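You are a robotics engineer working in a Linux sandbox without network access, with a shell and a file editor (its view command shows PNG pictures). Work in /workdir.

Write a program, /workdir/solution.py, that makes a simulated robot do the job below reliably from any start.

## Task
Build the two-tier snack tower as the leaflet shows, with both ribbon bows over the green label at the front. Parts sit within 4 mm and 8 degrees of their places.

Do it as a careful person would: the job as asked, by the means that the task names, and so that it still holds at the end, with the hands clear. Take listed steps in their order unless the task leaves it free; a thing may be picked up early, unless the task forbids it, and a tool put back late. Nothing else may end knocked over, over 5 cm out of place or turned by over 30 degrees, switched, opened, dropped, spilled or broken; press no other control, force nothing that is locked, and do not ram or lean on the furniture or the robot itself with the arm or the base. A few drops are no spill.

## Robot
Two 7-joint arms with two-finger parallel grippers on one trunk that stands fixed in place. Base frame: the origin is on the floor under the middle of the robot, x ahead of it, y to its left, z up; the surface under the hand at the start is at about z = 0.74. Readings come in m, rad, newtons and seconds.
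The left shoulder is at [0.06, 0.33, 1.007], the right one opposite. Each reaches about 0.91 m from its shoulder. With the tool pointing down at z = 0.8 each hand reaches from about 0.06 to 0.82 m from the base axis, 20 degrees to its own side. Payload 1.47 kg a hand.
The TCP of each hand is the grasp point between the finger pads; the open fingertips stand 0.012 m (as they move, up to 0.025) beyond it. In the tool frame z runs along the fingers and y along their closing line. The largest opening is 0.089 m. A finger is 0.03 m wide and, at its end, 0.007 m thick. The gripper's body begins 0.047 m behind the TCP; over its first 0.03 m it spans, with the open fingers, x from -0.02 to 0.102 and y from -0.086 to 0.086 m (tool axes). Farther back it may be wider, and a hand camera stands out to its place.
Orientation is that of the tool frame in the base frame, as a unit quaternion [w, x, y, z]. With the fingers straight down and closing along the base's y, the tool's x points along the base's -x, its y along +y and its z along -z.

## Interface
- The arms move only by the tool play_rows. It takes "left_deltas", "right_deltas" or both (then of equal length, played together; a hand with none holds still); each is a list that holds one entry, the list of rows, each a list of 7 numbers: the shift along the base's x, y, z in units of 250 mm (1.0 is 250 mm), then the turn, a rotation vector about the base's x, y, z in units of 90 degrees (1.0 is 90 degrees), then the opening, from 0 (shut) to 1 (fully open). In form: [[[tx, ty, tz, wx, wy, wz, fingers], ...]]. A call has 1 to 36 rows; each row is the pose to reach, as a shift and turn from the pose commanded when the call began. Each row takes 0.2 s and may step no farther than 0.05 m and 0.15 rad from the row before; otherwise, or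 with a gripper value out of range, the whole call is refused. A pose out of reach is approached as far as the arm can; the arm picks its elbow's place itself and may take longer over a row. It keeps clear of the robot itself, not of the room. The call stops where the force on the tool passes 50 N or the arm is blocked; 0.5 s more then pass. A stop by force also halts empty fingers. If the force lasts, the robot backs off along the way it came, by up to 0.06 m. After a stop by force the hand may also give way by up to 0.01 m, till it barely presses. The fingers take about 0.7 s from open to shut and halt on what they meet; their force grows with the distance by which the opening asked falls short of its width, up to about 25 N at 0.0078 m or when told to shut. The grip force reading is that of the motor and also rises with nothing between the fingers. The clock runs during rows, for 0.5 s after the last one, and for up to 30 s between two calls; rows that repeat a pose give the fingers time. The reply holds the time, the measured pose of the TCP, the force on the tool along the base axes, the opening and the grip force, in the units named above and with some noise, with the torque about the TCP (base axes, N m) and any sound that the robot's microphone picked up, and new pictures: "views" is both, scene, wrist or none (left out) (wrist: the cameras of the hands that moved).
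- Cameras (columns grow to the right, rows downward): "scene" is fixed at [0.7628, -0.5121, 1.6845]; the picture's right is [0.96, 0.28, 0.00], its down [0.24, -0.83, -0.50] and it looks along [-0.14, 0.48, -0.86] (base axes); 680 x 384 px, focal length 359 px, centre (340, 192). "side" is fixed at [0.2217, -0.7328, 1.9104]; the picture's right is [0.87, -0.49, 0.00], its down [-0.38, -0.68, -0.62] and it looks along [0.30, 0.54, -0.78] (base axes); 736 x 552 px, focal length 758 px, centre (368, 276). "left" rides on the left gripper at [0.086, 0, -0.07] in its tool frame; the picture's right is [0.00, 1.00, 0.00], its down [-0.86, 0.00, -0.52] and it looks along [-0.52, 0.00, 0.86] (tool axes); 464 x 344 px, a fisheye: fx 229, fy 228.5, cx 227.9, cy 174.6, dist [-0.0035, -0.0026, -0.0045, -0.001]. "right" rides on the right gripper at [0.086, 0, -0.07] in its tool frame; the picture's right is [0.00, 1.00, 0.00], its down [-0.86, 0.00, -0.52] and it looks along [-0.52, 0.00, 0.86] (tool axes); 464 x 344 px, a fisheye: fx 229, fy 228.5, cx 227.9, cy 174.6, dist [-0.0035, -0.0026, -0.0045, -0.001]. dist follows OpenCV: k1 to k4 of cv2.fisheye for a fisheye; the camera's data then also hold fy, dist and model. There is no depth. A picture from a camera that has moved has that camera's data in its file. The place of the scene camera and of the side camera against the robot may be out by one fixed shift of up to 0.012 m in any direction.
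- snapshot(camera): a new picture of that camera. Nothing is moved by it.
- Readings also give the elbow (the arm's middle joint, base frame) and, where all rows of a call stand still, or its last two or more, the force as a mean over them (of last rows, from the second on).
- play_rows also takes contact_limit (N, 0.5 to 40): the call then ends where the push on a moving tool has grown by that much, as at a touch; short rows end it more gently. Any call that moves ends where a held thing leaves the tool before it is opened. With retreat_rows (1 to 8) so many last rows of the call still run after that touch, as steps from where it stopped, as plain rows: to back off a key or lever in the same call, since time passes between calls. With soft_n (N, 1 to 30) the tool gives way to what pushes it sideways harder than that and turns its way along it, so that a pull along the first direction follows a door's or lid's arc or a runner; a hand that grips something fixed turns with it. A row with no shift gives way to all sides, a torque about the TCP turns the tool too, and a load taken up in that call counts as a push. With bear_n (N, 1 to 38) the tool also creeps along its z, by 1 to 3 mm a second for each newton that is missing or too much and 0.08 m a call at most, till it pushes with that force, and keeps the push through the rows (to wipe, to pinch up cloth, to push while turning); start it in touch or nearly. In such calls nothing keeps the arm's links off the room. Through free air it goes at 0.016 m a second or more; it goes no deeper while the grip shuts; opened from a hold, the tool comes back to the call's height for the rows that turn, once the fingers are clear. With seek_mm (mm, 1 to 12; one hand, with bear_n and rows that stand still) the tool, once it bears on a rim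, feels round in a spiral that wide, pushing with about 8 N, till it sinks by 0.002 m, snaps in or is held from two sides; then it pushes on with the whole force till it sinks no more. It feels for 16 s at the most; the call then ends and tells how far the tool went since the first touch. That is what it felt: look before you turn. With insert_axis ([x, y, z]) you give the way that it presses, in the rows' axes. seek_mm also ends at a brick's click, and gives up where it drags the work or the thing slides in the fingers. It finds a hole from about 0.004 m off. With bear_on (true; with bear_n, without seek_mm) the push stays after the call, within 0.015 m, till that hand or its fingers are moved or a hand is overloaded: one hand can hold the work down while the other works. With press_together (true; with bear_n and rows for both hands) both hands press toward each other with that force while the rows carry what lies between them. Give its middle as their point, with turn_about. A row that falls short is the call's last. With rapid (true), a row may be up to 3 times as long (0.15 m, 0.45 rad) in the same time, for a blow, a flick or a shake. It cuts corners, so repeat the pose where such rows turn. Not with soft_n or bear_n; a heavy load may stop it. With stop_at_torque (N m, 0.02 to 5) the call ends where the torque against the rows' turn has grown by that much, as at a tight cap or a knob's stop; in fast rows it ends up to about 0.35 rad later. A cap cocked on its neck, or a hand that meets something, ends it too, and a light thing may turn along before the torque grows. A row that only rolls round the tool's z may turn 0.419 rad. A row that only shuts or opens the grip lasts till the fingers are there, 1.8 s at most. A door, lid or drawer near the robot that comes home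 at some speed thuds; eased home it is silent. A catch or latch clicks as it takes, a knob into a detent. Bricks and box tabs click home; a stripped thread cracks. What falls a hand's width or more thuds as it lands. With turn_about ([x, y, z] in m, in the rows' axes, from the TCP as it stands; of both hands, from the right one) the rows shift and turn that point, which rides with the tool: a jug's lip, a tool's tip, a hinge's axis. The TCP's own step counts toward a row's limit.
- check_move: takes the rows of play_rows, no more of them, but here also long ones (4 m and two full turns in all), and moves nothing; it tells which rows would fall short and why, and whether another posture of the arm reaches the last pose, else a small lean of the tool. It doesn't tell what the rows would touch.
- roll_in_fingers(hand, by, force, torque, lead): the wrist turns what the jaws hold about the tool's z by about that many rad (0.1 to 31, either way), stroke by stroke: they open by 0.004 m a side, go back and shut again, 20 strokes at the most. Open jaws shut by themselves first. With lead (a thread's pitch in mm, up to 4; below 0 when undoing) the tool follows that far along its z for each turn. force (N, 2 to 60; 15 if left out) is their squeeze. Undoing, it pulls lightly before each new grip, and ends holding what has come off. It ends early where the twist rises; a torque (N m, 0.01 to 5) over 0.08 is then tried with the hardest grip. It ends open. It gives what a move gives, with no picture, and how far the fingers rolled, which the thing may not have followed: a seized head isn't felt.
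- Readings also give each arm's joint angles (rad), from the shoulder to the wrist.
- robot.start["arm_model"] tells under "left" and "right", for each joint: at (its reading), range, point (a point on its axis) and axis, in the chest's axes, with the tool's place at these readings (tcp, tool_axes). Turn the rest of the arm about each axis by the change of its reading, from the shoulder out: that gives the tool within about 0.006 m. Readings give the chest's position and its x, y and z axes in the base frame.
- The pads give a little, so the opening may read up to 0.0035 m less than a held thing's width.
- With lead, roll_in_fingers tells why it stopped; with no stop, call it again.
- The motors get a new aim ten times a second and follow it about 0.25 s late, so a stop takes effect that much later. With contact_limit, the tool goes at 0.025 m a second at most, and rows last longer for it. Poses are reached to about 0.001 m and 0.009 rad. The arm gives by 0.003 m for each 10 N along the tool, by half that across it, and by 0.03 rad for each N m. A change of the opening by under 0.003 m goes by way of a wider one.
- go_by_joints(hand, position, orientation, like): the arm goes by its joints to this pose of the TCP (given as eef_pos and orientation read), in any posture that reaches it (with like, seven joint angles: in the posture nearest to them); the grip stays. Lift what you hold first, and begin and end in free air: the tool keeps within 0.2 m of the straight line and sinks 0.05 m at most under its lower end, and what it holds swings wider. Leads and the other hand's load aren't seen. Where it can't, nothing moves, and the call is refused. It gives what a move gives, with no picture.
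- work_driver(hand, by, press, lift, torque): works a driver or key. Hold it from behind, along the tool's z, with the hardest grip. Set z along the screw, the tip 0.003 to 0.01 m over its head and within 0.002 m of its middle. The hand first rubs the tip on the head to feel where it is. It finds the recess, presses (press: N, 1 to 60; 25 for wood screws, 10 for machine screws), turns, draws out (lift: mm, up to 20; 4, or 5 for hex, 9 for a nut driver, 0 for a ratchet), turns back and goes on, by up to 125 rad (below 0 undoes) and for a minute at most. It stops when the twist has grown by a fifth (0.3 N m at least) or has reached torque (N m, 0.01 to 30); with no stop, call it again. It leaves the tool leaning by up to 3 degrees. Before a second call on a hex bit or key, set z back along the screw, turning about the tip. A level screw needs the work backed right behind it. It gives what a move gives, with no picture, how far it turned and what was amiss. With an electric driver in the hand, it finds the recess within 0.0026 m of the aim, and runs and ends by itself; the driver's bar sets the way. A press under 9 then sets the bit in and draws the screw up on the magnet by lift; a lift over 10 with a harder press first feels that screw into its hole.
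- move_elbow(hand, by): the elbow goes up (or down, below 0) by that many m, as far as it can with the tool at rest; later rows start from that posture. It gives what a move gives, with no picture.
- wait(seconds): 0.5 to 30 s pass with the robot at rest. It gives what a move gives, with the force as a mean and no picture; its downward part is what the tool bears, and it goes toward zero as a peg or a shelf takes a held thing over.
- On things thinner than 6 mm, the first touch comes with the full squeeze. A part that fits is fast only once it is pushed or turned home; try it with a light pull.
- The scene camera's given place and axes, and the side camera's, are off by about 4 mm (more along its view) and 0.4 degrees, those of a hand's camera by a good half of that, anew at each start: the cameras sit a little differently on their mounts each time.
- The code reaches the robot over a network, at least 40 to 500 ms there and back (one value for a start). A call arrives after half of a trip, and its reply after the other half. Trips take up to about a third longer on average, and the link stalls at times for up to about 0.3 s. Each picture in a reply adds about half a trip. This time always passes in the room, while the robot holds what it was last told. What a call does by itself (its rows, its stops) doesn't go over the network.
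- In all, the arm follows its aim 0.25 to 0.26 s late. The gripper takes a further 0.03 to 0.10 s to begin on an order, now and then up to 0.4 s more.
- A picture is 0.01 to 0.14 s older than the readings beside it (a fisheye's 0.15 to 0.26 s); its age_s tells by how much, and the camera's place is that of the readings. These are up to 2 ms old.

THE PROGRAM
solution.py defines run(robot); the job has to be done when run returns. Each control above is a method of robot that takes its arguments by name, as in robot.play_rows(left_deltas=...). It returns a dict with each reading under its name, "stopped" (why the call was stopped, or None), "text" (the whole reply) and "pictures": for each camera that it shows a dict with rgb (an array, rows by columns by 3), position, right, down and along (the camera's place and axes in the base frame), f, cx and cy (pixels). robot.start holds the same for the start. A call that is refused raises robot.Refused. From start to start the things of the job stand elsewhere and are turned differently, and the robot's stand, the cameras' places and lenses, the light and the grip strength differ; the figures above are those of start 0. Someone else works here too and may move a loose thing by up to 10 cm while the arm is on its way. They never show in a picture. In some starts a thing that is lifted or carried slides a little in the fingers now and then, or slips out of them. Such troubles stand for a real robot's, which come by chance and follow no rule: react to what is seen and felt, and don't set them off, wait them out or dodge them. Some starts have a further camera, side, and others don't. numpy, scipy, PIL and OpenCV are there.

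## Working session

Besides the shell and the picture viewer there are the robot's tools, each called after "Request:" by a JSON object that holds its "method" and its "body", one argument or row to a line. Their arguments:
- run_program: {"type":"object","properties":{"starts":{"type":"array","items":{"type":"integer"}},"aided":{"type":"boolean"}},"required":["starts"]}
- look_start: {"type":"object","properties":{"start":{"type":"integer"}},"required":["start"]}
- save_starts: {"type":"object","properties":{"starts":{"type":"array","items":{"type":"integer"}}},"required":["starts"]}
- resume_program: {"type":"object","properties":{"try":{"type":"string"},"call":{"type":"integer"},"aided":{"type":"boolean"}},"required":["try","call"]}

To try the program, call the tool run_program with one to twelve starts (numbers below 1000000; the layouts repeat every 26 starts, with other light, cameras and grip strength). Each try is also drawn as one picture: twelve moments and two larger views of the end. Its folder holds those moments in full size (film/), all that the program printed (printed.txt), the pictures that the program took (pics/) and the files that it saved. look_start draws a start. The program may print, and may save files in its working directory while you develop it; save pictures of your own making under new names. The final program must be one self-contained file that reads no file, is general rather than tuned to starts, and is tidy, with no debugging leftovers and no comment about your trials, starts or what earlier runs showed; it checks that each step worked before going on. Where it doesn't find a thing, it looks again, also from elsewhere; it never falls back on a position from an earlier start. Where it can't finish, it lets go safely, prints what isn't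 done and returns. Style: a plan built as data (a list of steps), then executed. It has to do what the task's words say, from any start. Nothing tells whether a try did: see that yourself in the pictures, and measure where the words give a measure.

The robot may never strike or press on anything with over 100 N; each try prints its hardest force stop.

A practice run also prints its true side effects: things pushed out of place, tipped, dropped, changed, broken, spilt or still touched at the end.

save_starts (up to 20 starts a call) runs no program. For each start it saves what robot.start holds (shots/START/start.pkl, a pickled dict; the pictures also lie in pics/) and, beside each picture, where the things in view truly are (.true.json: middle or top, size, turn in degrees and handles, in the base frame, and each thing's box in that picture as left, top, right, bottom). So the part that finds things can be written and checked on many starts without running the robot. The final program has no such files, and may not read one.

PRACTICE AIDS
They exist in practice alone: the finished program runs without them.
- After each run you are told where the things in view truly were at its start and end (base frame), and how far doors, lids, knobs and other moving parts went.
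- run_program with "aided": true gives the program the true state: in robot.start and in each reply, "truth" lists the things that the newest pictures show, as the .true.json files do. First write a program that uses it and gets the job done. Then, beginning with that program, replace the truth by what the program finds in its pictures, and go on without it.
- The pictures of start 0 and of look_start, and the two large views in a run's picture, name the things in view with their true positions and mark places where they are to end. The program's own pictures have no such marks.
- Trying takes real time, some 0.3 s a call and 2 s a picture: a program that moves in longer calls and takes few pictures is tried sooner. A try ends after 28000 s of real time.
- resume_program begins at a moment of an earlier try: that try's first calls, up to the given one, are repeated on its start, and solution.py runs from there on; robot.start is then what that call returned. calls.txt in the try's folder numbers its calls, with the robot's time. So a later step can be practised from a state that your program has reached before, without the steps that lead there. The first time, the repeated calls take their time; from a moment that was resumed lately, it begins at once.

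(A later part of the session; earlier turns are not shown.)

```bash
cd /workdir; cut -c1-150 runs/018_start30/notes.txt | head -70
```

```text
[0] STEP find the parts 1.2e+03
[9] gone crescent topper [ 0.3626 -0.0293  0.7861] 112 1629 0.286 384
[9] follow upper tier [0. 0. 0.] 0 0 0
[9] search crescent topper [ 0.3218 -0.0195  0.7467] 871 0.71 0.67
[9] STEP turn the base's label to the front 1.22e+03
[9] STEP put the crescent in the post 1.22e+03
[9] fetch right crescent topper [ 0.3218 -0.0195  0.7467] slant 45.5 0.051 0.007 1.31
[13] track crescent topper [ 0.68 -0.26 -0.03] 0.295 0.571 98
[17] gripped 0.0009 [-0.29 -0.67  0.1 ] 0.172 [ 0.5 -0.3 -0.4]
[19] set down [0.3473 0.0185 0.7468] [ 0.77 -0.64  0.  ] 45
[23] measure crescent topper [0.0732 0.1945 0.7783] 0.79 0.784 102
[25] short right [-0.0002  0.0001  0.016 ] stopped in row 8 (right hand): the force on the tool changed by as much as was asked; the  [-0.5 -0.8 -0.4]
[25] down at [ 0.8  -0.53 -0.18]
[29] track crescent topper [ 0.43 -1.31  0.  ] 0.756 0.58 100
[29] STEP put the crescent in the post 1.27e+03
[29] fetch right crescent topper [0.3615 0.0054 0.7468] slant 57 0.051 0.007 1.11
[32] track crescent topper [ 0.03  0.21 -0.08] 0.0667 0.57 114
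[36] gripped 0.0007 [-0.71  0.64  0.08] 0.102 [-0.7 -0.6 -0.7]
[42] follow upper tier [ 0.2  -0.32  0.33] 0.352 0.822 73
[42] measure crescent topper [ 0.7629 -0.2038 -0.7902] 0.415 0.844 90
[45] short right [0.0002 0.0004 0.0032] stopped in row 15 (right hand): the force on the tool changed by as much as was asked; the [ 0.1 -0.1  0.6]
[45] INSERT put the crescent in the post [0.4975 0.5618 0.5352] 0.285 [ 0.1 -0.1  0.6]
[49] follow upper tier [-0.0264  0.0257  0.0264] 0.101 0.649 57
[49] track crescent topper [-1.39  1.07  0.92] 1.7 0.79 100
[49] STEP check the whole tower 1.3e+03
[57] follow upper tier [ 0.    0.43 -0.11] 0.32 0.883 197
[57] final card column [ 0.95 -1.63 -0.61] 0.993 0 0
[57] final green pack [ 0.18 -0.83  0.13] 0.428 0.917 36
[57] final green pack [2.68 0.76 0.14] 1.06 0.762 63
[57] final green pack [ 0.118  -0.0034  0.5018] 1.11 0.642 53
[57] final green pack [ 0.21 -0.55  0.3 ] 1.39 0.849 73
[57] final brown pack [1.59 0.45 0.02] 1.12 0.732 41
[57] final brown pack [ 0.84 -1.28  0.53] 0.427 0.683 63
[57] final brown pack [ 0.98 -1.68 -0.1 ] 0.338 0.643 56
[57] final brown pack [0.2467 0.0591 0.5515] 0.794 0.708 48
[57] final large hoop [ 1.2  -0.51  0.14] 0.441 0.59 244
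[57] final upper tier [-0.17  0.39  0.3 ] 1.06 0.881 193
[57] final toffee bar [ 0.13 -0.09  0.06] 1.04 0.893 75
[57] final toffee bar [-0.01  0.54  0.11] 0.89 0.876 121
[57] final toffee bar [0.32 0.16 0.25] 0.555 0.408 103
[57] final toffee bar [-0.32  0.26  0.42] 0.69 0.857 147
[57] final small hoop [-0.13 -1.    1.79] 0.287 0.645 346
[57] final crescent topper [-0.3136  0.4445  0.8763] 3.38 0.798 297
[58] The tower is built.
[58] cpu 5.68 clock 1.32e+03
```

```bash
cd /workdir; ls runs | tail -20; ls dev dev/tools; wc -l dev/p*.py; cat dev/build.sh
```

```text
011_start25
012_start0
012_start5
013_start0
014_start0
014_start19
014_start5
014_start9
015_start26
015_start29
015_start31
015_start35
016_start30
016_start34
016_start44
016_start45
016_start55
016_start57
017_start34
018_start30
dev:
base.py
build.sh
camlib.py
env.py
held.pkl
old
old_hand.txt
p0_debug.py
p1_geometry.py
p2_robot.py
p3_view.py
p4_shapes.py
p5_fit.py
p6_scene.py
p7_hand.py
p8_planner.py
p9_builder.py
tools

dev/tools:
collect.py
ed.py
exp1.py
exp2.py
fake.py
heldshow.py
heldtest.py
leaf.pkl
rec.py
resume.py
runfake.sh
runscene.sh
scenetest.py
sheet.py
sum.py
sum.sh
    37 dev/p0_debug.py
   129 dev/p1_geometry.py
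   133 dev/p2_robot.py
   144 dev/p3_view.py
   198 dev/p4_shapes.py
   208 dev/p5_fit.py
   281 dev/p6_scene.py
   211 dev/p7_hand.py
   369 dev/p8_planner.py
   518 dev/p9_builder.py
  2228 total
#!/bin/bash
cd /workdir/dev
if [ "$1" = final ]; then cat p[1-9]_*.py | grep -v '#dbg$' > ../solution.py; else cat p0_debug.py p[1-9]_*.py > ../solution.py; fi
python3 -m py_compile ../solution.py && wc -l ../solution.py; rm -rf ../__pycache__
```

```bash
cd /workdir; grep -n -i toffee runs/016_start30/notes.txt | cut -c1-200 | head -60
```

```text
20:[35] search toffee bar [0.8347 0.3626 0.748 ] 3468 0.91 0.77
21:[35] search toffee bar [0.6168 0.4762 0.775 ] 2538 0.96 0.76
22:[35] search toffee bar [0.5179 0.5069 0.748 ] 2647 0.94 0.71
23:[35] flip toffee bar [0.5179 0.5069 0.748 ] -18
24:[35] search toffee bar [0.503  0.4222 0.784 ] 1287 0.84 0.77
215:[371] STEP put a toffee bar at the back of the upper tier 747
216:[371] fetch left toffee bar [0.503  0.4222 0.784 ] slant 0 0.032 0.007 0.000268
217:[375] track toffee bar [-0.2  -0.34  0.  ] 0.441 0.95 60
220:[383] measure toffee bar [-1.04  0.22 -0.21] 0.0887 0.821 39
223:[387] INSERT put a toffee bar at the back of the upper tier [ 0.88 -1.31 -0.5 ] 0.161 [ 0.4 -0.1  0.3]
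225:[391] track toffee bar [ 1.26 -0.44  0.13] 0.396 0.761 46
226:[391] STEP put a toffee bar at the right of the upper tier 786
227:[391] fetch left toffee bar [0.6168 0.4762 0.775 ] slant 0 0.032 0.007 1.72e-05
228:[394] track toffee bar [-0.37  0.04  0.  ] 0.148 0.933 60
231:[403] measure toffee bar [-0.3  -0.24 -0.06] 0.204 0.927 41
234:[407] INSERT put a toffee bar at the right of the upper tier [ 0.9  -0.5  -0.06] 0.144 [-0.6 -0.6  1.8]
236:[411] track toffee bar [ 0.7   0.33 -0.07] 0.472 0.875 32
237:[411] STEP put a toffee bar at the left of the upper tier 821
238:[411] fetch left toffee bar [0.5179 0.5069 0.748 ] slant 30 0.032 0.007 1.02
239:[415] track toffee bar [-0.68 -0.96  0.  ] 0.43 0.983 60
242:[426] measure toffee bar [-0.27  0.17  0.43] 0.629 0.389 36
245:[432] track toffee bar [-1.92 -1.6   0.  ] 0.643 0.417 60
246:[432] STEP put a toffee bar at the left of the upper tier 862
247:[432] fetch left toffee bar [ 0.3977 -0.0643  0.775 ] slant 1.21e-06 0.032 0.007 8e-06
248:[436] track toffee bar [-1.46  1.15  0.  ] 1.1 0.3 60
249:[436] Trouble, put a toffee bar at the left of the upper tier: the toffee bar looks different from close by.
251:[445] search toffee bar [ 0.407  -0.0555  0.775 ] 1648 0.9 0.81
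252:[445] STEP put a toffee bar at the left of the upper tier 892
253:[445] fetch left toffee bar [ 0.407  -0.0555  0.775 ] slant 0 0.032 0.007 1.12e-05
254:[449] track toffee bar [ 0.34 -0.16  0.  ] 0.571 0.983 60
257:[458] measure toffee bar [-0.61  0.26  0.01] 0.0689 1 39
260:[462] INSERT put a toffee bar at the left of the upper tier [0.4  0.63 0.2 ] 0.327 [0.3 0.8 1.1]
262:[466] track toffee bar [0.09 0.27 0.12] 0.0867 0.97 33
263:[466] STEP put a toffee bar at the front of the upper tier 932
264:[466] fetch left toffee bar [0.8347 0.3626 0.748 ] slant 15 0.032 0.007 0.977
265:[470] track toffee bar [ 0.2  -0.05  0.  ] 0.0498 1 44
268:[479] measure toffee bar [-0.39 -0.05  0.34] 1.17 0.932 44
271:[485] track toffee bar [0.05 1.53 0.  ] 0.458 1 36
272:[485] STEP put a toffee bar at the front of the upper tier 969
273:[485] fetch right toffee bar [0.3624 0.0422 0.748 ] slant 30 0.032 0.007 0.986
274:[489] track toffee bar [-0.84 -1.15  0.  ] 0.349 0.983 60
277:[499] measure toffee bar [0.88 0.29 0.1 ] 0.546 0.972 36
280:[505] track toffee bar [-0.78 -1.02  0.  ] 0.63 0.867 60
281:[505] STEP put a toffee bar at the front of the upper tier 1.01e+03
282:[505] fetch right toffee bar [ 0.3969 -0.0653  0.775 ] slant 8.54e-07 0.032 0.007 0.00697
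283:[509] track toffee bar [-0.11 -0.27  0.  ] 0.0146 0.85 60
286:[517] measure toffee bar [0.56 0.3  0.06] 1.15 0.85 40
289:[521] INSERT put a toffee bar at the front of the upper tier [0.87 0.68 0.34] 0.247 [ 0.6 -0.5  0.9]
291:[525] track toffee bar [-0.14  1.    0.14] 0.718 0.667 33
```

```bash
cd /workdir; sed -n 205,330p runs/016_start30/notes.txt | cut -c1-190; cat runs/016_start30/printed.txt | tail; ls runs/016_start30
```

```text
[362] follow base [-0.39 -0.51  0.  ] 1.1 0.64 25
[362] track card column [ 0.1  -0.15 -0.13] 0.0455 0.921 38
[362] measure upper tier [-1.01  0.39  0.29] 0.355 0.959 145
[364] follow base [0.07 0.18 0.  ] 0.000266 1 2
[364] track card column [0. 0. 0.] 0 0 0
[364] measure upper tier [ 1.1   0.11 -0.11] 0.163 0.973 149
[367] short right [-0.0003  0.0003  0.0047] stopped in row 8 (right hand): the force on the tool changed by as much as was asked; the  [-0.2  0.5  0.7]
[367] INSERT set the upper tier on the column [-0.51  0.11  1.24] 0.328 [-0.2  0.5  0.7]
[371] follow base [0.38 0.6  0.  ] 0.00072 1 18
[371] track upper tier [-0.3174  0.2423  0.507 ] 0.911 0.926 189
[371] STEP put a toffee bar at the back of the upper tier 747
[371] fetch left toffee bar [0.503  0.4222 0.784 ] slant 0 0.032 0.007 0.000268
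[375] track toffee bar [-0.2  -0.34  0.  ] 0.441 0.95 60
[379] gripped 0.0002 [0.24 0.49 0.4 ] 0.167 [ 0.1 -0.4  1.3]
[383] follow upper tier [-0.11  0.13 -0.01] 0.147 0.971 104
[383] measure toffee bar [-1.04  0.22 -0.21] 0.0887 0.821 39
[385] follow upper tier [0.26 0.07 0.24] 0.262 1 109
[387] short left [ 0.0015 -0.0009  0.0024] stopped in row 10 (left hand): the force on the tool changed by as much as was asked; the  [ 0.4 -0.1  0.3]
[387] INSERT put a toffee bar at the back of the upper tier [ 0.88 -1.31 -0.5 ] 0.161 [ 0.4 -0.1  0.3]
[391] follow upper tier [ 0.06  0.19 -0.07] 0.574 0.959 145
[391] track toffee bar [ 1.26 -0.44  0.13] 0.396 0.761 46
[391] STEP put a toffee bar at the right of the upper tier 786
[391] fetch left toffee bar [0.6168 0.4762 0.775 ] slant 0 0.032 0.007 1.72e-05
[394] track toffee bar [-0.37  0.04  0.  ] 0.148 0.933 60
[398] gripped 0.0003 [ 0.3881 -0.27    0.6   ] 0.335 [ 0.4 -0.7  0.8]
[403] follow upper tier [ 0.14 -0.53 -0.26] 0.31 0.948 191
[403] measure toffee bar [-0.3  -0.24 -0.06] 0.204 0.927 41
[405] follow upper tier [-0.01 -0.07  0.12] 0.158 0.935 168
[407] short left [ 0.0004 -0.0005  0.0027] stopped in row 10 (left hand): the force on the tool changed by as much as was asked; the  [-0.6 -0.6  1.8]
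[407] INSERT put a toffee bar at the right of the upper tier [ 0.9  -0.5  -0.06] 0.144 [-0.6 -0.6  1.8]
[411] follow upper tier [-0.08 -0.11 -0.04] 0.0993 0.976 167
[411] track toffee bar [ 0.7   0.33 -0.07] 0.472 0.875 32
[411] STEP put a toffee bar at the left of the upper tier 821
[411] fetch left toffee bar [0.5179 0.5069 0.748 ] slant 30 0.032 0.007 1.02
[415] track toffee bar [-0.68 -0.96  0.  ] 0.43 0.983 60
[419] gripped 0 [-0.0852 -0.3243  0.969 ] 0.183 [ 0.1 -0.9  0.2]
[421] set down [ 0.3977 -0.0643  0.74  ] [0. 0. 1.] 60
[426] measure toffee bar [-0.27  0.17  0.43] 0.629 0.389 36
[428] short left [0.0003 0.0001 0.0145] stopped in row 8 (left hand): the force on the tool changed by as much as was asked; the c [-0.6  1.   0.4]
[428] down at [ 0.21    0.566  -0.6671]
[432] track toffee bar [-1.92 -1.6   0.  ] 0.643 0.417 60
[432] STEP put a toffee bar at the left of the upper tier 862
[432] fetch left toffee bar [ 0.3977 -0.0643  0.775 ] slant 1.21e-06 0.032 0.007 8e-06
[436] track toffee bar [-1.46  1.15  0.  ] 1.1 0.3 60
[436] Trouble, put a toffee bar at the left of the upper tier: the toffee bar looks different from close by.
[445] follow upper tier [-0.29  0.47  0.02] 0.141 0.988 80
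[445] search toffee bar [ 0.407  -0.0555  0.775 ] 1648 0.9 0.81
[445] STEP put a toffee bar at the left of the upper tier 892
[445] fetch left toffee bar [ 0.407  -0.0555  0.775 ] slant 0 0.032 0.007 1.12e-05
[449] track toffee bar [ 0.34 -0.16  0.  ] 0.571 0.983 60
[453] gripped -0.0001 [0.1863 0.6648 0.6   ] 0.0245 [ 0.5  0.4 -0.7]
[458] follow upper tier [ 0.39  0.11 -0.2 ] 0.233 0.958 166
[458] measure toffee bar [-0.61  0.26  0.01] 0.0689 1 39
[460] follow upper tier [0.03 0.22 0.29] 0.0688 0.957 141
[462] short left [-0.0001 -0.      0.0028] stopped in row 10 (left hand): the force on the tool changed by as much as was asked; the  [0.3 0.8 1.1]
[462] INSERT put a toffee bar at the left of the upper tier [0.4  0.63 0.2 ] 0.327 [0.3 0.8 1.1]
[466] follow upper tier [ 0.24 -0.4  -0.08] 0.255 0.987 151
[466] track toffee bar [0.09 0.27 0.12] 0.0867 0.97 33
[466] STEP put a toffee bar at the front of the upper tier 932
[466] fetch left toffee bar [0.8347 0.3626 0.748 ] slant 15 0.032 0.007 0.977
[470] track toffee bar [ 0.2  -0.05  0.  ] 0.0498 1 44
[474] gripped 0.0001 [ 0.4216 -0.4031  1.0903] 0.32 [ 0.  -1.1 -0.6]
[476] set down [0.3566 0.0062 0.748 ] [0.17 0.98 0.  ] 15
[479] measure toffee bar [-0.39 -0.05  0.34] 1.17 0.932 44
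[481] short left [0.0004 0.0003 0.0168] stopped in row 8 (left hand): the force on the tool changed by as much as was asked; the c [-0.5  0.1  0.4]
[481] down at [-0.2536  0.7056  0.9724]
[485] track toffee bar [0.05 1.53 0.  ] 0.458 1 36
[485] STEP put a toffee bar at the front of the upper tier 969
[485] fetch right toffee bar [0.3624 0.0422 0.748 ] slant 30 0.032 0.007 0.986
[489] track toffee bar [-0.84 -1.15  0.  ] 0.349 0.983 60
[493] gripped -0.0003 [ 1.023  -0.3686  0.669 ] 0.13 [-0.1  0.2 -0.2]
[495] set down [ 0.3977 -0.0643  0.74  ] [-0.  0.  1.] 60
[499] measure toffee bar [0.88 0.29 0.1 ] 0.546 0.972 36
[501] short right [-0.0006 -0.0007  0.0172] stopped in row 9 (right hand): the force on the tool changed by as much as was asked; the  [-0.5  0.2  0.4]
[501] down at [-0.56 -0.35  0.32]
[505] track toffee bar [-0.78 -1.02  0.  ] 0.63 0.867 60
[505] STEP put a toffee bar at the front of the upper tier 1.01e+03
[505] fetch right toffee bar [ 0.3969 -0.0653  0.775 ] slant 8.54e-07 0.032 0.007 0.00697
[509] track toffee bar [-0.11 -0.27  0.  ] 0.0146 0.85 60
[513] gripped 0.0002 [ 0.03 -0.59 -0.4 ] 0.164 [ 0.  -0.9  0.4]
[517] follow upper tier [-0.35 -0.31 -0.31] 0.317 0.955 133
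[517] measure toffee bar [0.56 0.3  0.06] 1.15 0.85 40
[519] follow upper tier [-0.09  0.08  0.37] 0.109 0.95 100
[521] short right [0.0008 0.     0.0031] stopped in row 10 (right hand): the force on the tool changed by as much as was asked; the [ 0.6 -0.5  0.9]
[521] INSERT put a toffee bar at the front of the upper tier [0.87 0.68 0.34] 0.247 [ 0.6 -0.5  0.9]
[525] follow upper tier [-0.31  0.1  -0.15] 0.0596 0.96 100
[525] track toffee bar [-0.14  1.    0.14] 0.718 0.667 33
[525] STEP lower the small hoop round the bars 1.04e+03
[525] fetch right small hoop [ 0.586  -0.2897  0.762 ] slant 15 0.058 0.008 2.38
[529] track small hoop [-0.38 -0.34  0.  ] 0.00858 0.978 232
[533] gripped 0.0003 [-0.51  0.3   0.22] 0.13 [ 0.5  0.4 -0.3]
[538] follow upper tier [ 0.4  -0.08 -0.13] 0.147 0.93 86
[538] measure small hoop [ 0.24  0.86 -1.5 ] 1.41 0.897 204
[541] short right [-0.0001 -0.0011  0.0037] stopped in row 27 (right hand): the force on the tool changed by as much as was asked; the [ 0.1 -0.2 -0.2]
[541] INSERT lower the small hoop round the bars [ 0.18 -1.36  0.99] 0.41 [ 0.1 -0.2 -0.2]
[545] follow upper tier [ 0.87 -0.15 -0.12] 0.352 0.87 77
[545] track small hoop [-0.07 -0.93  1.57] 0.299 0.889 90
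[545] STEP put the crescent in the post 1.08e+03
[545] fetch right crescent topper [ 0.7344 -0.3023  0.8038] slant 3.33 0.014 0.009 0.929
[549] track crescent topper [0.07 0.71 0.06] 0.786 0.9 70
[553] gripped 0 [ 0.4091 -0.3524  0.7829] 0.178 [-0.4 -0.4 -0.1]
[557] follow upper tier [-0.26  0.46  0.11] 0.301 0.871 85
[557] measure crescent topper [0.4  0.35 5.6 ] 1.66 0.533 30
[559] follow upper tier [ 0.02 -0.05 -0.05] 0.21 0.878 90
[559] measure crescent topper [0.3043 0.0504 0.934 ] 0.901 0.567 30
[562] short right [ 0.001  -0.      0.0199] stopped in row 9 (right hand): the force on the tool changed by as much as was asked; the  [-0.7  0.   0.5]
[562] INSERT put the crescent in the post [ 0.68 -0.01 16.95] 0.194 [-0.7  0.   0.5]
[563] short right [ 0.0007 -0.0001  0.0209] stopped in row 3 (right hand): the force on the tool changed by as much as was asked; the  [0.6 0.  0.6]
[563] PUSHED [ 0.68 -0.11 16.95] [0.6 0.  0.6]
[567] follow upper tier [-0.22 -0.06 -0.04] 0.0677 0.897 87
[567] measure crescent topper [0.08 0.53 0.47] 1.06 0.462 39
[570] short right [ 0.0014 -0.      0.0194] stopped in row 9 (right hand): the force on the tool changed by as much as was asked; the  [-0.3 -0.2  0.7]
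[570] INSERT put the crescent in the post [ 0.94  0.46 16.53] 0.235 [-0.3 -0.2  0.7]
[571] short right [-0.     -0.0004  0.0204] stopped in row 3 (right hand): the force on the tool changed by as much as was asked; the  [-0.2  1.1  0.3]
[571] PUSHED [-0.36 -0.35 16.42] [-0.2  1.1  0.3]
[575] follow upper tier [ 0.02 -0.13 -0.07] 0.158 0.92 88
[575] measure crescent topper [ 0.11  0.01 -0.02] 0.199 0.474 38
[578] short right [-0.0001  0.0001  0.02  ] stopped in row 10 (right hand): the force on the tool changed by as much as was asked; the [0.2 0.1 0.7]
[578] INSERT put the crescent in the post [-0.14  0.33 16.51] 0.191 [0.2 0.1 0.7]
[579] short right [-0.0001  0.0001  0.0205] stopped in row 3 (right hand): the force on the tool changed by as much as was asked; the  [-0.1 -0.3  0.7]
[579] PUSHED [-0.14  0.43 16.51] [-0.1 -0.3  0.7]
[583] follow upper tier [ 0.1  -0.05 -0.05] 0.116 0.901 91
[583] measure crescent topper [ 0.16 -0.5   0.5 ] 0.168 0.543 35
[586] short right [0.0005 0.0007 0.0194] stopped in row 10 (right hand): the force on the tool changed by as much as was asked; the [ 0.1 -0.1  1.1]
[586] INSERT put the crescent in the post [ 0.59  0.72 16.17] 0.409 [ 0.1 -0.1  1.1]
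[587] short right [0.0006 0.0005 0.0202] stopped in row 4 (right hand): the force on the tool changed by as much as was asked; the  [ 0.5 -0.7  1. ]
Trouble, put the crescent in the post: no grip on the crescent topper was found.
Trouble, put the crescent in the post: no grip on the crescent topper was found.
Trouble, put the crescent in the post: no grip on the crescent topper was found.
Trouble, put the crescent in the post: no grip on the crescent topper was found.
Trouble, put the crescent in the post: no grip on the crescent topper was found.
Trouble, put the crescent in the post: no grip on the crescent topper was found.
Trouble, put the crescent in the post: no grip on the crescent topper was found.
Trouble, put the crescent in the post: no grip on the crescent topper was found.
Not done: put the crescent in the post.
Not done: check the whole tower.
calls.txt
film
film.png
notes.txt
pics
printed.txt
record.pkl
solution.py
```

```bash
cd /workdir/dev; cat p9_builder.py
```

```text
# ---------------------------------------------------------------- the plan

@dataclass(eq=False)
class Step:
    """What to do, and the Builder's method for it.

    A step that installs a part names its shape, what bears it, its place in that thing's
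    frame, and how deep it slides in on its way there. Its makeshift, if it has one, puts the
    part where it can be taken up again in a better grip.
    """
    words: str
    action: str
    shape: Shape = None
    host: Shape = None
    offset: np.ndarray = None
    depth: float = 0.0
    makeshift: "Step" = None


def ring_of(shape, host, radius, top, depth, sides):
    return [Step(f"put a {shape.name} at the {side} of the {host.name}", "advance", shape, host,
                 pocket(radius, angle, top - depth), depth) for side, angle in sides.items()]


SIDES = {"back": 180, "right": 90, "left": 270, "front": 0}
CORNERS = {"back right": 135, "back left": 225, "front right": 45, "front left": 315}
PLAN = [
    Step("find the parts", "survey"),
    Step("turn the base's label to the front", "turn_base"),
    Step("stand the column in the base's middle", "advance", COLUMN, BASE,
         shift(z=BASE_TOP - BASE_POCKET_DEPTH), BASE_POCKET_DEPTH),
    *ring_of(GREEN_PACK, BASE, BASE_POCKET_RING, BASE_TOP, BASE_POCKET_DEPTH, SIDES),
    *ring_of(BROWN_PACK, BASE, BASE_POCKET_RING, BASE_TOP, BASE_POCKET_DEPTH, CORNERS),
    Step("lower the large hoop round the packs", "advance", LARGE_HOOP, BASE,
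         shift(z=BASE_TOP), GREEN_PACK.size[2] - BASE_POCKET_DEPTH),
    Step("set the upper tier on the column", "advance", TIER, COLUMN,
         shift(z=COLUMN.size[2] - TIER_SOCKET_DEPTH), TIER_SOCKET_DEPTH),
    *ring_of(TOFFEE, TIER, TIER_POCKET_RING, TIER_TOP, TIER_POCKET_DEPTH, SIDES),
    Step("lower the small hoop round the bars", "advance", SMALL_HOOP, TIER,
         shift(z=TIER_TOP), TOFFEE.size[2] - TIER_POCKET_DEPTH),
    Step("put the crescent in the post", "advance", TOPPER, TIER,
         shift(z=POST_TOP), PIN_LENGTH,
         Step("put the crescent in the post back to front", "advance", TOPPER, TIER,
              shift(z=POST_TOP) @ turn(Z, 180), PIN_LENGTH)),
    Step("check the whole tower", "check_tower"),
]
MOST_TRIES = 14

# The hands' cameras survey the table from these places, counted from the mat's middle: x, y, heading, tilt.
SURVEY = {
    "right": [(-0.17, -0.12, 0, 35), (-0.13, -0.36, 20, 35), (0.10, -0.34, 0, 35), (0.06, -0.14, 30, 30)],
    "left": [(-0.17, 0.16, 0, 35), (-0.12, 0.44, 0, 35), (-0.02, 0.27, 0, 25), (0.09, 0.47, 0, 30),
             (0.14, 0.27, 0, 35), (0.08, 0.06, -30, 30)],
}
SURVEY_HEIGHT = 1.06


# ---------------------------------------------------------------- looking about

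class Lookout:
    """Moves the hands through free air and keeps the scene up to date."""

    def __init__(self, robot):
        self.link = Link(robot)
        self.hands = [Hand(self.link, side) for side in ("right", "left")]
        self.scene = Scene(PLAN)
        self.planner = Planner(self.scene, self.hands)

    def other(self, hand):
        return next(other for other in self.hands if other is not hand)

    def airspace(self, hand):
        """What a travelling hand keeps off: all that is known, and the height that any loose thing can have."""
        (near, far), sides = TABLE_SPAN
        unknown = [block((near, far), sides, (0, 0.114))]
        if not self.scene.all(LEAFLET):
            unknown.append(block((0.25, far), (-0.29, 0.29), (0, 0.28)))
        robot = POLE, self.other(hand).solids()[0], self.other(hand).arm.foot
        return np.vstack([self.scene.room(), placed(self.scene.mat, unknown), self.scene.solids(), *robot])

    def park(self, hand):
        if apart(hand.aim, hand.home)[0] > 0.01:
            hand.travel(hand.home, hand.arm.solve(hand.home)[0][0], self.airspace(hand))

    def go(self, hand, target, joints):
        self.park(self.other(hand))
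        hand.travel(target, joints, self.airspace(hand))

    def look(self, hand):
        return hand.look(*self.other(hand).solids()[0])

    def stand_at(self, hand, place, yaw, tilt):
        """Take a hand's camera to about this place; tell whether there was a way."""
        inward = unit((hand.arm.shoulder - place) * [1, 1, 0])
        changes = list(itertools.product((0, 0.03, 0.06, 0.1, 0.15), (0, 0.05), (0, 20, -20), (0, 10, -10, 20)))
        tools = np.array([pose(place + pull * inward + rise * Z) @ turn(Z, yaw + spin) @ turn(Y, -tilt - lean)
                          @ POINTING_DOWN @ pose(-LENS[:3, 3]) for pull, rise, spin, lean in changes])
        self.park(self.other(hand))
        joints, costs = self.planner.rate(hand, tools, [*fingers(hand.width), *hand.load], self.airspace(hand))
        costs = 0.3 * costs + np.abs(changes) @ [20, 10, 0.03, 0.04]
        for index in np.argsort(costs)[:min(3, np.isfinite(costs).sum())]:
            with contextlib.suppress(Blocked):
                self.go(hand, tools[index], joints[index])
                return True
        return False

    def look_from(self, hand, place, yaw, tilt):
        """A picture from about this place of the camera, in a list that is empty if there is no way there."""
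        if not self.stand_at(hand, place, yaw, tilt):
            return []
        if not hand.held and hand.opening < FULL_OPENING:
            hand.glide(opening=FULL_OPENING)
        return [self.look(hand)]

    def sweep(self, offset=(0, 0), spin=0):
        """Pictures of the whole table."""
        return [view for hand in self.hands for x, y, yaw, tilt in SURVEY[hand.side]
                for view in self.look_from(hand, np.r_[self.scene.mat[:2, 3] + (x, y) + offset, SURVEY_HEIGHT], yaw + spin, tilt)]

    def circle(self, point, distance=0.13):
        """Pictures of a point from three sides."""
        hand = min(self.hands, key=lambda hand: np.linalg.norm(hand.arm.shoulder - point) + bool(hand.held))
        bearing = hand.bearing(point)
        height, views = max(SURVEY_HEIGHT, self.planner.headroom(point) + 0.17), []
        for back, aside, spin in ((0.2, 1, -20), (1, 0, 0), (0.2, -1, 20)):
            place = np.r_[point[:2], height] + turn(Z, bearing)[:3, :3] @ (-back * distance, aside * distance, 0)
            views += self.look_from(hand, place, bearing + spin, 30 + 15 * back)
        return views

    def calibrate(self, views):
        """Learn from the base, seen from three sides, how each camera sits on its hand; tell whether that worked."""
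        base = self.scene.search(BASE, views)
        if base is None:
            return False
        base = shift(*apply(base, BASE.middle)[:2], MAT_TOP) @ turn(Z, heading(base))
        for hand in self.hands[::-1]:
            bearing = hand.bearing(base[:3, 3])
            for spin, ahead, tilt in ((-100, 0.05, 10), (0, 0.02, 25), (100, 0.05, 10)):
                place = apply(pose(base[:3, 3] * [1, 1, 0]) @ turn(Z, bearing + spin), (ahead, 0, 1.0))
                views += self.look_from(hand, place, bearing + spin, tilt)
            own, frame = [view for view in views if view.camera is hand.camera], base
            hand.camera.mount = pose()
            for reach in (8, 3):
                result = fit(BASE, frame, own, reach=reach, mount_spread=(0.003, 0.003, 0.005, 0.005, 0.005, 0.005))
                frame = result.frame
            note("calibrated", hand.side, len(own), frame[:3, 3], heading(frame), result.support, hand.camera.mount[:3, 3])  #dbg
            if result.support < 0.75:
                return False
        return True

    def find_label(self):
        """Look at the base's sides, the likeliest first, until one shows the label."""
        base = self.scene.one(BASE)
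        for frame in spun(base.frame, (0, 90, 270, 180)):
            place = apply(frame, (-0.24, 0, 0.27))
            hand = min(self.hands, key=lambda hand: np.linalg.norm(hand.arm.shoulder - place))
            views = self.look_from(hand, place, 0, 30 + 15 * frame[0, 0])
            right, wrong = presence(LABEL, frame, views, self.scene.solids(base))
            note("label", heading(frame), right, wrong)  #dbg
            if right > max(12, 0.5 * wrong):
                base.frame = frame
                return
        self.scene.things.remove(base)
        raise Trouble("the base's label is not in sight")

    def survey(self, step):
        """Find the mat, set the cameras right and find all the parts."""
        pictures = self.link.robot.start["pictures"]
        if "scene" not in pictures: pictures = self.link.robot.snapshot(camera="scene")["pictures"]  #dbg
        arms = [row for hand in self.hands for row in hand.solids()[0]]
        self.scene.find_mat([View(picture, Camera(), arms) for picture in pictures.values()])
        note("mat", self.scene.mat[:3, 3])  #dbg
        for offset, spin in (((0, 0), 0), ((-0.04, 0.05), -15), ((-0.03, -0.06), 15)):
            views = self.sweep(offset, spin)
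            if self.calibrate(views):
                break
        self.scene.find_mat(views)
        self.scene.find_leaflet(views)
        self.scene.complete(views)
        self.refresh()

    def update(self, views):
        self.scene.carried = [hand.held.shape for hand in self.hands if hand.held]
        self.scene.update(views)

    def refresh(self, *points):
        """Look closely at these points, and then all over the table for whatever is still missing."""
        for point in points:
            self.update(self.circle(point))
        for offset, spin in (((0, 0), 0), ((-0.04, 0.06), -20)):
            if self.scene.missing():
                note("missing", [shape.name for shape in self.scene.missing()])  #dbg
                self.update(self.sweep(offset, spin))


# ---------------------------------------------------------------- building

class Builder(Lookout):
    """Carries out the plan."""

    def __init__(self, robot):
        super().__init__(robot)
        self.suspects, self.doubted = [], []

    def doubt(self, *things):
        """Forget some things, to be looked for afresh where they were."""
        self.suspects = [thing.middle for thing in things]
        self.scene.things = [thing for thing in self.scene.things if thing not in things]

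    def inspect(self, hand):
        """A picture, after making sure that it shows the things where they are thought to be.

        A thing that a closer look has already borne out is not doubted again.
        """
        view = self.look(hand)
        gone = [thing for thing in self.scene.review([view], placed(hand.tool, hand.load)) if thing not in self.doubted]
        if gone:
            thing = next((thing for thing in gone if thing.shape is BASE), gone[0])
            self.suspects = [thing.middle]
            self.doubted += gone
            raise Trouble(f"the {thing.shape.name} is not where it was")
        return view

    def track(self, thing, view, hand, spread):
        """Fit a thing anew; tell whether the picture bears it out or shows too little of it to say."""
        result = fit(thing.shape, thing.frame, [view], spread, np.vstack([self.scene.solids(thing), placed(hand.tool, hand.load)]))
        note("track", thing.shape.name, (result.frame - thing.frame)[:3, 3] * 1e3, apart(result.frame, thing.frame)[1], result.support, result.count)  #dbg
        if result.support > 0.45 and result.count > 12:
            thing.frame = result.frame
        return result.support > 0.45 or result.count <= 12

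    def measure(self, hand, view):
        """Find how the held part sits in the fingers; tell how far that is from what was thought."""
        tool, expected = hand.tool, hand.tool @ hand.held.frame
        result = fit_held(hand.held.shape, expected, tool, view, self.scene.solids(), self.scene.rng)
        note("measure", hand.held.shape.name, (inv(tool) @ result.frame - hand.held.frame)[:3, 3] * 1e3, apart(result.frame, expected)[1], result.support, result.count)  #dbg
        if result.support > 0.35:
            hand.held.frame = inv(tool) @ result.frame
        distance, angle = apart(tool @ hand.held.frame, expected)
        return distance + 0.001 * angle

    def fetch(self, pick):
        """Grip a thing after a close look at it, and lift it."""
        hand, thing, grip = pick.route.hand, pick.thing, pick.grip
        self.suspects = [thing.middle]
        note("fetch", hand.side, thing.shape.name, thing.middle, "slant", slant(thing.frame @ grip.frame), grip.width, grip.gap, pick.route.cost)  #dbg
        self.go(hand, pick.route.stops[0], pick.route.joints)
        hand.glide(opening=grip.opening)
        view = self.inspect(hand)
        level = self.scene.at_rest(thing.shape, thing.frame) is not None and thing.shape is not TOPPER
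        if not self.track(thing, view, hand, np.array(LEVEL_SPREAD if level else SEATED_SPREAD) * 0.7):
            self.doubt(thing)
            raise Trouble(f"the {thing.shape.name} looks different from close by")
        pick = self.planner.pick(hand, thing, grip)
        if not pick:
            raise Trouble(f"the {thing.shape.name} cannot be gripped as planned")
        if not hand.glide(*pick.route.stops[:2], step=0.02, rest=1):
            raise Blocked(f"the {hand.side} arm did not get to the {thing.shape.name}")
        self.inspect(hand)
        if not hand.glide(pick.route.stops[2], step=0.005, contact_limit=3.5):
            hand.glide(pick.route.stops[1])
            self.doubt(thing)
            raise Trouble(f"the fingers met something at the {thing.shape.name}")
        hand.glide(opening=0)
        note("gripped", hand.width - grip.width, (hand.tool - hand.aim)[:3, 3] * 1e3, apart(hand.tool, hand.aim)[1], hand.read("force"))  #dbg
        if not -0.006 < hand.width - grip.width < (2 * grip.gap - 0.004 if grip.skew else 0.004):
            self.let_go(hand, grip.opening)
            self.doubt(thing)
            raise Trouble(f"the fingers missed the {thing.shape.name}")
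        self.scene.things.remove(thing)
        hand.held = Thing(thing.shape, pose((inv(hand.tool) @ hand.aim)[:3, 3] * [1, 0, 1]) @ inv(grip.frame))
        hand.glide(*pick.lift.stops[1:2], step=0.008)
        if pick.lift.stops[2:]:
            hand.glide(*pick.lift.stops[2:], step=0.02)

    def drag(self, pick):
        """Press the shut fingers lightly on a lying thing, draw it along and see where it has got to."""
        hand, thing, (hover, near, tool, end) = pick.route.hand, pick.thing, pick.route.stops
        self.suspects = [thing.middle]
        note("drag", hand.side, thing.shape.name, thing.middle, "slant", slant(tool), (end - tool)[:3, 3], pick.route.cost)  #dbg
        self.go(hand, hover, pick.route.joints)
        self.inspect(hand)
        hand.glide(opening=0)
        if not hand.glide(near, step=0.02, rest=1):
            raise Blocked(f"the {hand.side} arm did not get to the {thing.shape.name}")
        touched = not hand.glide(shift(z=-0.008) @ tool, step=0.002, contact_limit=2)
        note("touch", touched, (hand.tool - tool)[:3, 3] * 1e3)  #dbg
        if touched:
            hand.rub((end - tool)[:3, 3])
            thing.frame = end @ inv(tool) @ thing.frame
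        hand.glide(shift(z=0.012) @ hand.aim)
        self.rise(hand)
        self.doubt(thing)
        self.refresh(*self.suspects)

    def let_go(self, hand, opening):
        """Open the fingers and draw them back; a held thing stays where it is. Returns that thing."""
        thing = hand.held and Thing(hand.held.shape, hand.tool @ hand.held.frame)
        hand.held = None
        hand.glide(opening=opening)
        hand.glide(hand.aim @ shift(z=-0.035), step=0.012)
        if thing:
            self.scene.things.append(thing)
        self.rise(hand)
        return thing

    def rise(self, hand):
        """Go up until the gripper and its load are above the things round them."""
        solids, height = [*fingers(hand.width), *hand.load], self.planner.headroom(hand.aim[:3, 3])
        if lowest(placed(hand.aim, solids + HOUSING)) < height - 0.003:
            tops = self.planner.raised(hand, hand.aim, solids, height)
            hand.glide(tops[int(np.isfinite(hand.arm.solve(tops, hand.joints)[1]).argmax())], step=0.02)

    def steer(self, hand, goal, **options):
        """Move the held part to a pose, allowing for the lasting half of how far the tool stands off its aim."""
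        (offset,) = between(pose(), inv(hand.tool) @ hand.aim, [0.5])
        return hand.glide(goal @ inv(hand.held.frame) @ offset, **options)

    def set_down(self, hand, step):
        """Stand or lay the held thing on a free spot."""
        for _ in range(3):
            route = self.planner.setting_down(hand, hand.held.shape, hand.held.frame, hand.width, step)
            if not route:
                raise Trouble(f"there is no place to put the {hand.held.shape.name} down")
            goal = route.stops[-1] @ hand.held.frame
            self.suspects = [(goal[:3, 3] + hand.tool[:3, 3]) / 2]
            note("set down", goal[:3, 3], goal[:3, 2], slant(route.stops[-1]))  #dbg
            self.go(hand, route.stops[0], route.joints)
            self.suspects = [goal[:3, 3]]
            if self.measure(hand, self.inspect(hand)) < 0.008:
                break
        if not self.steer(hand, shift(z=0.012) @ goal, step=0.02, rest=1):
            raise Blocked(f"the {hand.held.shape.name} did not get down to the table")
        if self.steer(hand, shift(z=-0.016) @ goal, step=0.002, contact_limit=2):
            raise Trouble(f"the {hand.held.shape.name} did not touch the table")
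        note("down at", (hand.tool @ hand.held.frame - goal)[:3, 3] * 1e3)  #dbg
        hand.held.frame = inv(hand.tool) @ goal
        thing = self.let_go(hand, hand.width + 2 * RELEASE_GAP + 0.002)
        if self.track(thing, view := self.inspect(hand), hand, LEVEL_SPREAD) and thing.shape in BOXES:
            self.scene.orient(thing, [view])

    def sight(self, hand, step):
        """A picture, to which the part that is to bear a step's part has been fitted."""
        view, host = self.inspect(hand), self.scene.one(step.host)
        seen = self.scene.follow([view], placed(hand.tool, hand.load))
        if step.host is COLUMN:
            seen = self.track(host, view, hand, np.array(SEATED_SPREAD) / 2)
        if not seen:
            raise Trouble(f"the {step.host.name} is not where it was")
        return view

    def align(self, hand, step):
        """Bring the held part above its place; tell whether its hold allows that."""
        if step.shape is TIER:
            point = self.scene.place(step)[:3, 3]
            self.suspects = [point]
            if self.stand_at(hand, point + 0.22 * Z, hand.bearing(point), 0):
                self.measure(hand, self.sight(hand, step))
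        for _ in range(4):
            way = self.planner.installing(hand, hand.held.frame, hand.width, step)
            if not way:
                return False
            route, hand.held.frame = way[0], hand.held.frame @ way[1]
            self.suspects = [(route.stops[0][:3, 3] + hand.tool[:3, 3]) / 2]
            self.go(hand, route.stops[0], route.joints)
            self.suspects = [self.scene.place(step)[:3, 3]]
            if self.measure(hand, self.sight(hand, step)) < 0.006:
                return True
        return False

    def insert(self, hand, step, seeking):
        """Lower the held part into its place, if seeking by feeling round on the rim; tell whether it went in."""
        def gap():
            return (hand.tool @ hand.held.frame - self.scene.place(step))[2, 3]

        self.steer(hand, shift(z=step.depth + 0.007) @ self.scene.place(step), step=0.015, rest=1)
        if step.shape in BOXES:
            self.sight(hand, step)
        goal, entered = self.scene.place(step), step.depth - 0.005
        home = min(entered, 0.008)
        self.steer(hand, shift(z=step.depth + 0.006) @ goal, rest=1)
        self.steer(hand, shift(z=-0.003) @ goal, step=0.0025, contact_limit=3)
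        note("INSERT", step.words, (hand.tool @ hand.held.frame - goal)[:3, 3] * 1e3, apart(hand.tool @ hand.held.frame, goal)[1], hand.read("force"))  #dbg
        if gap() > home and seeking and step.shape not in HOOPS:
            hand.seek()
            note("SOUGHT", (hand.tool @ hand.held.frame - goal)[:3, 3] * 1e3, apart(hand.tool @ hand.held.frame, goal)[1], hand.read("force"))  #dbg
        if 0.0025 < gap() < entered:
            hand.glide(shift(z=-gap() - 0.004) @ hand.aim, step=0.0025, contact_limit=4)
            note("PUSHED", (hand.tool @ hand.held.frame - goal)[:3, 3] * 1e3, hand.read("force"))  #dbg
        if gap() < home:
            return True
        hand.glide(shift(z=step.depth + 0.005 - gap()) @ hand.aim, step=0.008)
        self.rise(hand)
        return False

    def install(self, hand, step):
        """Put the held part in its place and check it there; tell whether it left the hand."""
        for seeking in (step.shape is TOPPER, True, False, True, True):
            if not self.align(hand, step):
                return False
            if self.insert(hand, step, seeking):
                break
        else:
            return False
        hand.held.frame = inv(hand.tool) @ self.scene.place(step)
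        thing = self.let_go(hand, hand.width + 2 * RELEASE_GAP)
        view = self.look(hand)
        self.scene.follow([view], NOTHING)
        thing.frame = self.scene.place(step)
        if self.track(thing, view, hand, SEATED_SPREAD):
            self.scene.recognise()
        if thing.step is not step and step in PLAN:
            self.doubt(thing)
            raise Trouble(f"the {step.shape.name} does not sit right")
        return True

    def turn_base(self, step):
        """Turn the base's label to the front, and draw the base a little into reach where that helps."""
        self.find_label()
        goal = self.planner.base_goal()
        for strokes in range(5):
            distance, angle = apart(self.scene.one(BASE).frame, goal)
            if distance < 0.012 and angle < 5:
                return strokes and self.find_label()
            pick, stops = self.planner.base_move(goal)
            hand = pick.route.hand
            self.fetch(pick)
            hand.glide(*stops[1:], step=0.01, rest=1)
            hand.glide(shift(z=-0.016) @ hand.aim, step=0.003, contact_limit=6)
            frame = hand.tool @ hand.held.frame
            hand.held.frame = inv(hand.tool) @ shift(*frame[:2, 3], MAT_TOP) @ turn(Z, heading(frame))
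            base = self.let_go(hand, pick.grip.opening)
            self.suspects = [base.middle]
            self.track(base, self.inspect(hand), hand, LEVEL_SPREAD)
        raise Trouble("the base did not get to its place")

    def advance(self, step):
        """One pick and one placing on the way to a step's end."""
        if self.scene.place(step) is None:
            raise Trouble(f"the {step.host.name} is not in its place")
        if not any(hand.held for hand in self.hands):
            pick = self.planner.next_pick(step)
            if not pick:
                self.doubt(*self.scene.loose(step.shape))
                raise Trouble(f"no grip on the {step.shape.name} was found")
            if not pick.grip:
                return self.drag(pick)
            self.fetch(pick)
        hand = next(hand for hand in self.hands if hand.held)
        goals = [goal for goal in (step, step.makeshift) if goal and goal.shape is hand.held.shape]
        if not any(self.install(hand, goal) for goal in goals):
            self.set_down(hand, step)

    def check_tower(self, step):
        """Look at the tower from three sides, from where much of it is hidden, for parts that have left their places."""
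        views = self.circle(self.scene.one(TIER).middle, 0.16)
        self.update(views)
        for thing in self.scene.tower():
            result = fit(thing.shape, thing.frame, views, SEATED_SPREAD, self.scene.solids(thing))
            if result.support > 0.7 and result.count > 25:
                thing.frame = result.frame
            if thing.step: note("final", thing.shape.name, (thing.frame - self.scene.place(thing.step))[:3, 3] * 1e3, apart(thing.frame, self.scene.place(thing.step))[1], result.support, result.count)  #dbg
        for thing in [thing for thing in self.scene.tower()
                      if thing.step and not fits(thing.shape, thing.frame, self.scene.place(thing.step), 1.8)]:
            thing.step = None
        if self.scene.open_steps():
            raise Trouble("a part is out of its place")

    def attempt(self, action, step):
        """Try something; after trouble, get the hands up and see how things stand. Tell whether it went well."""
        try:
            action(step)
            self.doubted = []
            return True
        except Trouble as trouble:
            print(f"Trouble, {step.words}: {trouble}.")
        with contextlib.suppress(Trouble):
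            for hand in self.hands:
                self.rise(hand)
            points, self.suspects = self.suspects, []
            self.refresh(*points)
        return False

    def build(self):
        """Work through the plan, always at its first open step; tell which steps are left."""
        finished, tries = set(), collections.Counter()
        while steps := [step for step in PLAN if (step in self.scene.open_steps() if step.host else step not in finished)]:
            step = steps[0]
            tries[step] += 1
            if tries[step] > MOST_TRIES:
                break
            note("STEP", step.words, self.link.state["clock"])  #dbg
            if self.attempt(getattr(self, step.action), step):
                finished.add(step)
        return steps

    def withdraw(self):
        """Put down what is still held and take the hands away."""
        for hand in self.hands:
            for _ in range(4):
                if hand.held:
                    self.attempt(functools.partial(self.set_down, hand), Step("put the held part down", "set_down"))
            with contextlib.suppress(Trouble):
                self.rise(hand)
                self.park(hand)


def run(robot):
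    robot = Recorder(robot)  #dbg
    builder = Builder(robot)
    Recorder.builder = builder  #dbg
    left = builder.build()
    builder.withdraw()
    for step in left:
        print(f"Not done: {step.words}.")
    if not left:
        print("The tower is built.")
    audit(builder)  #dbg
```

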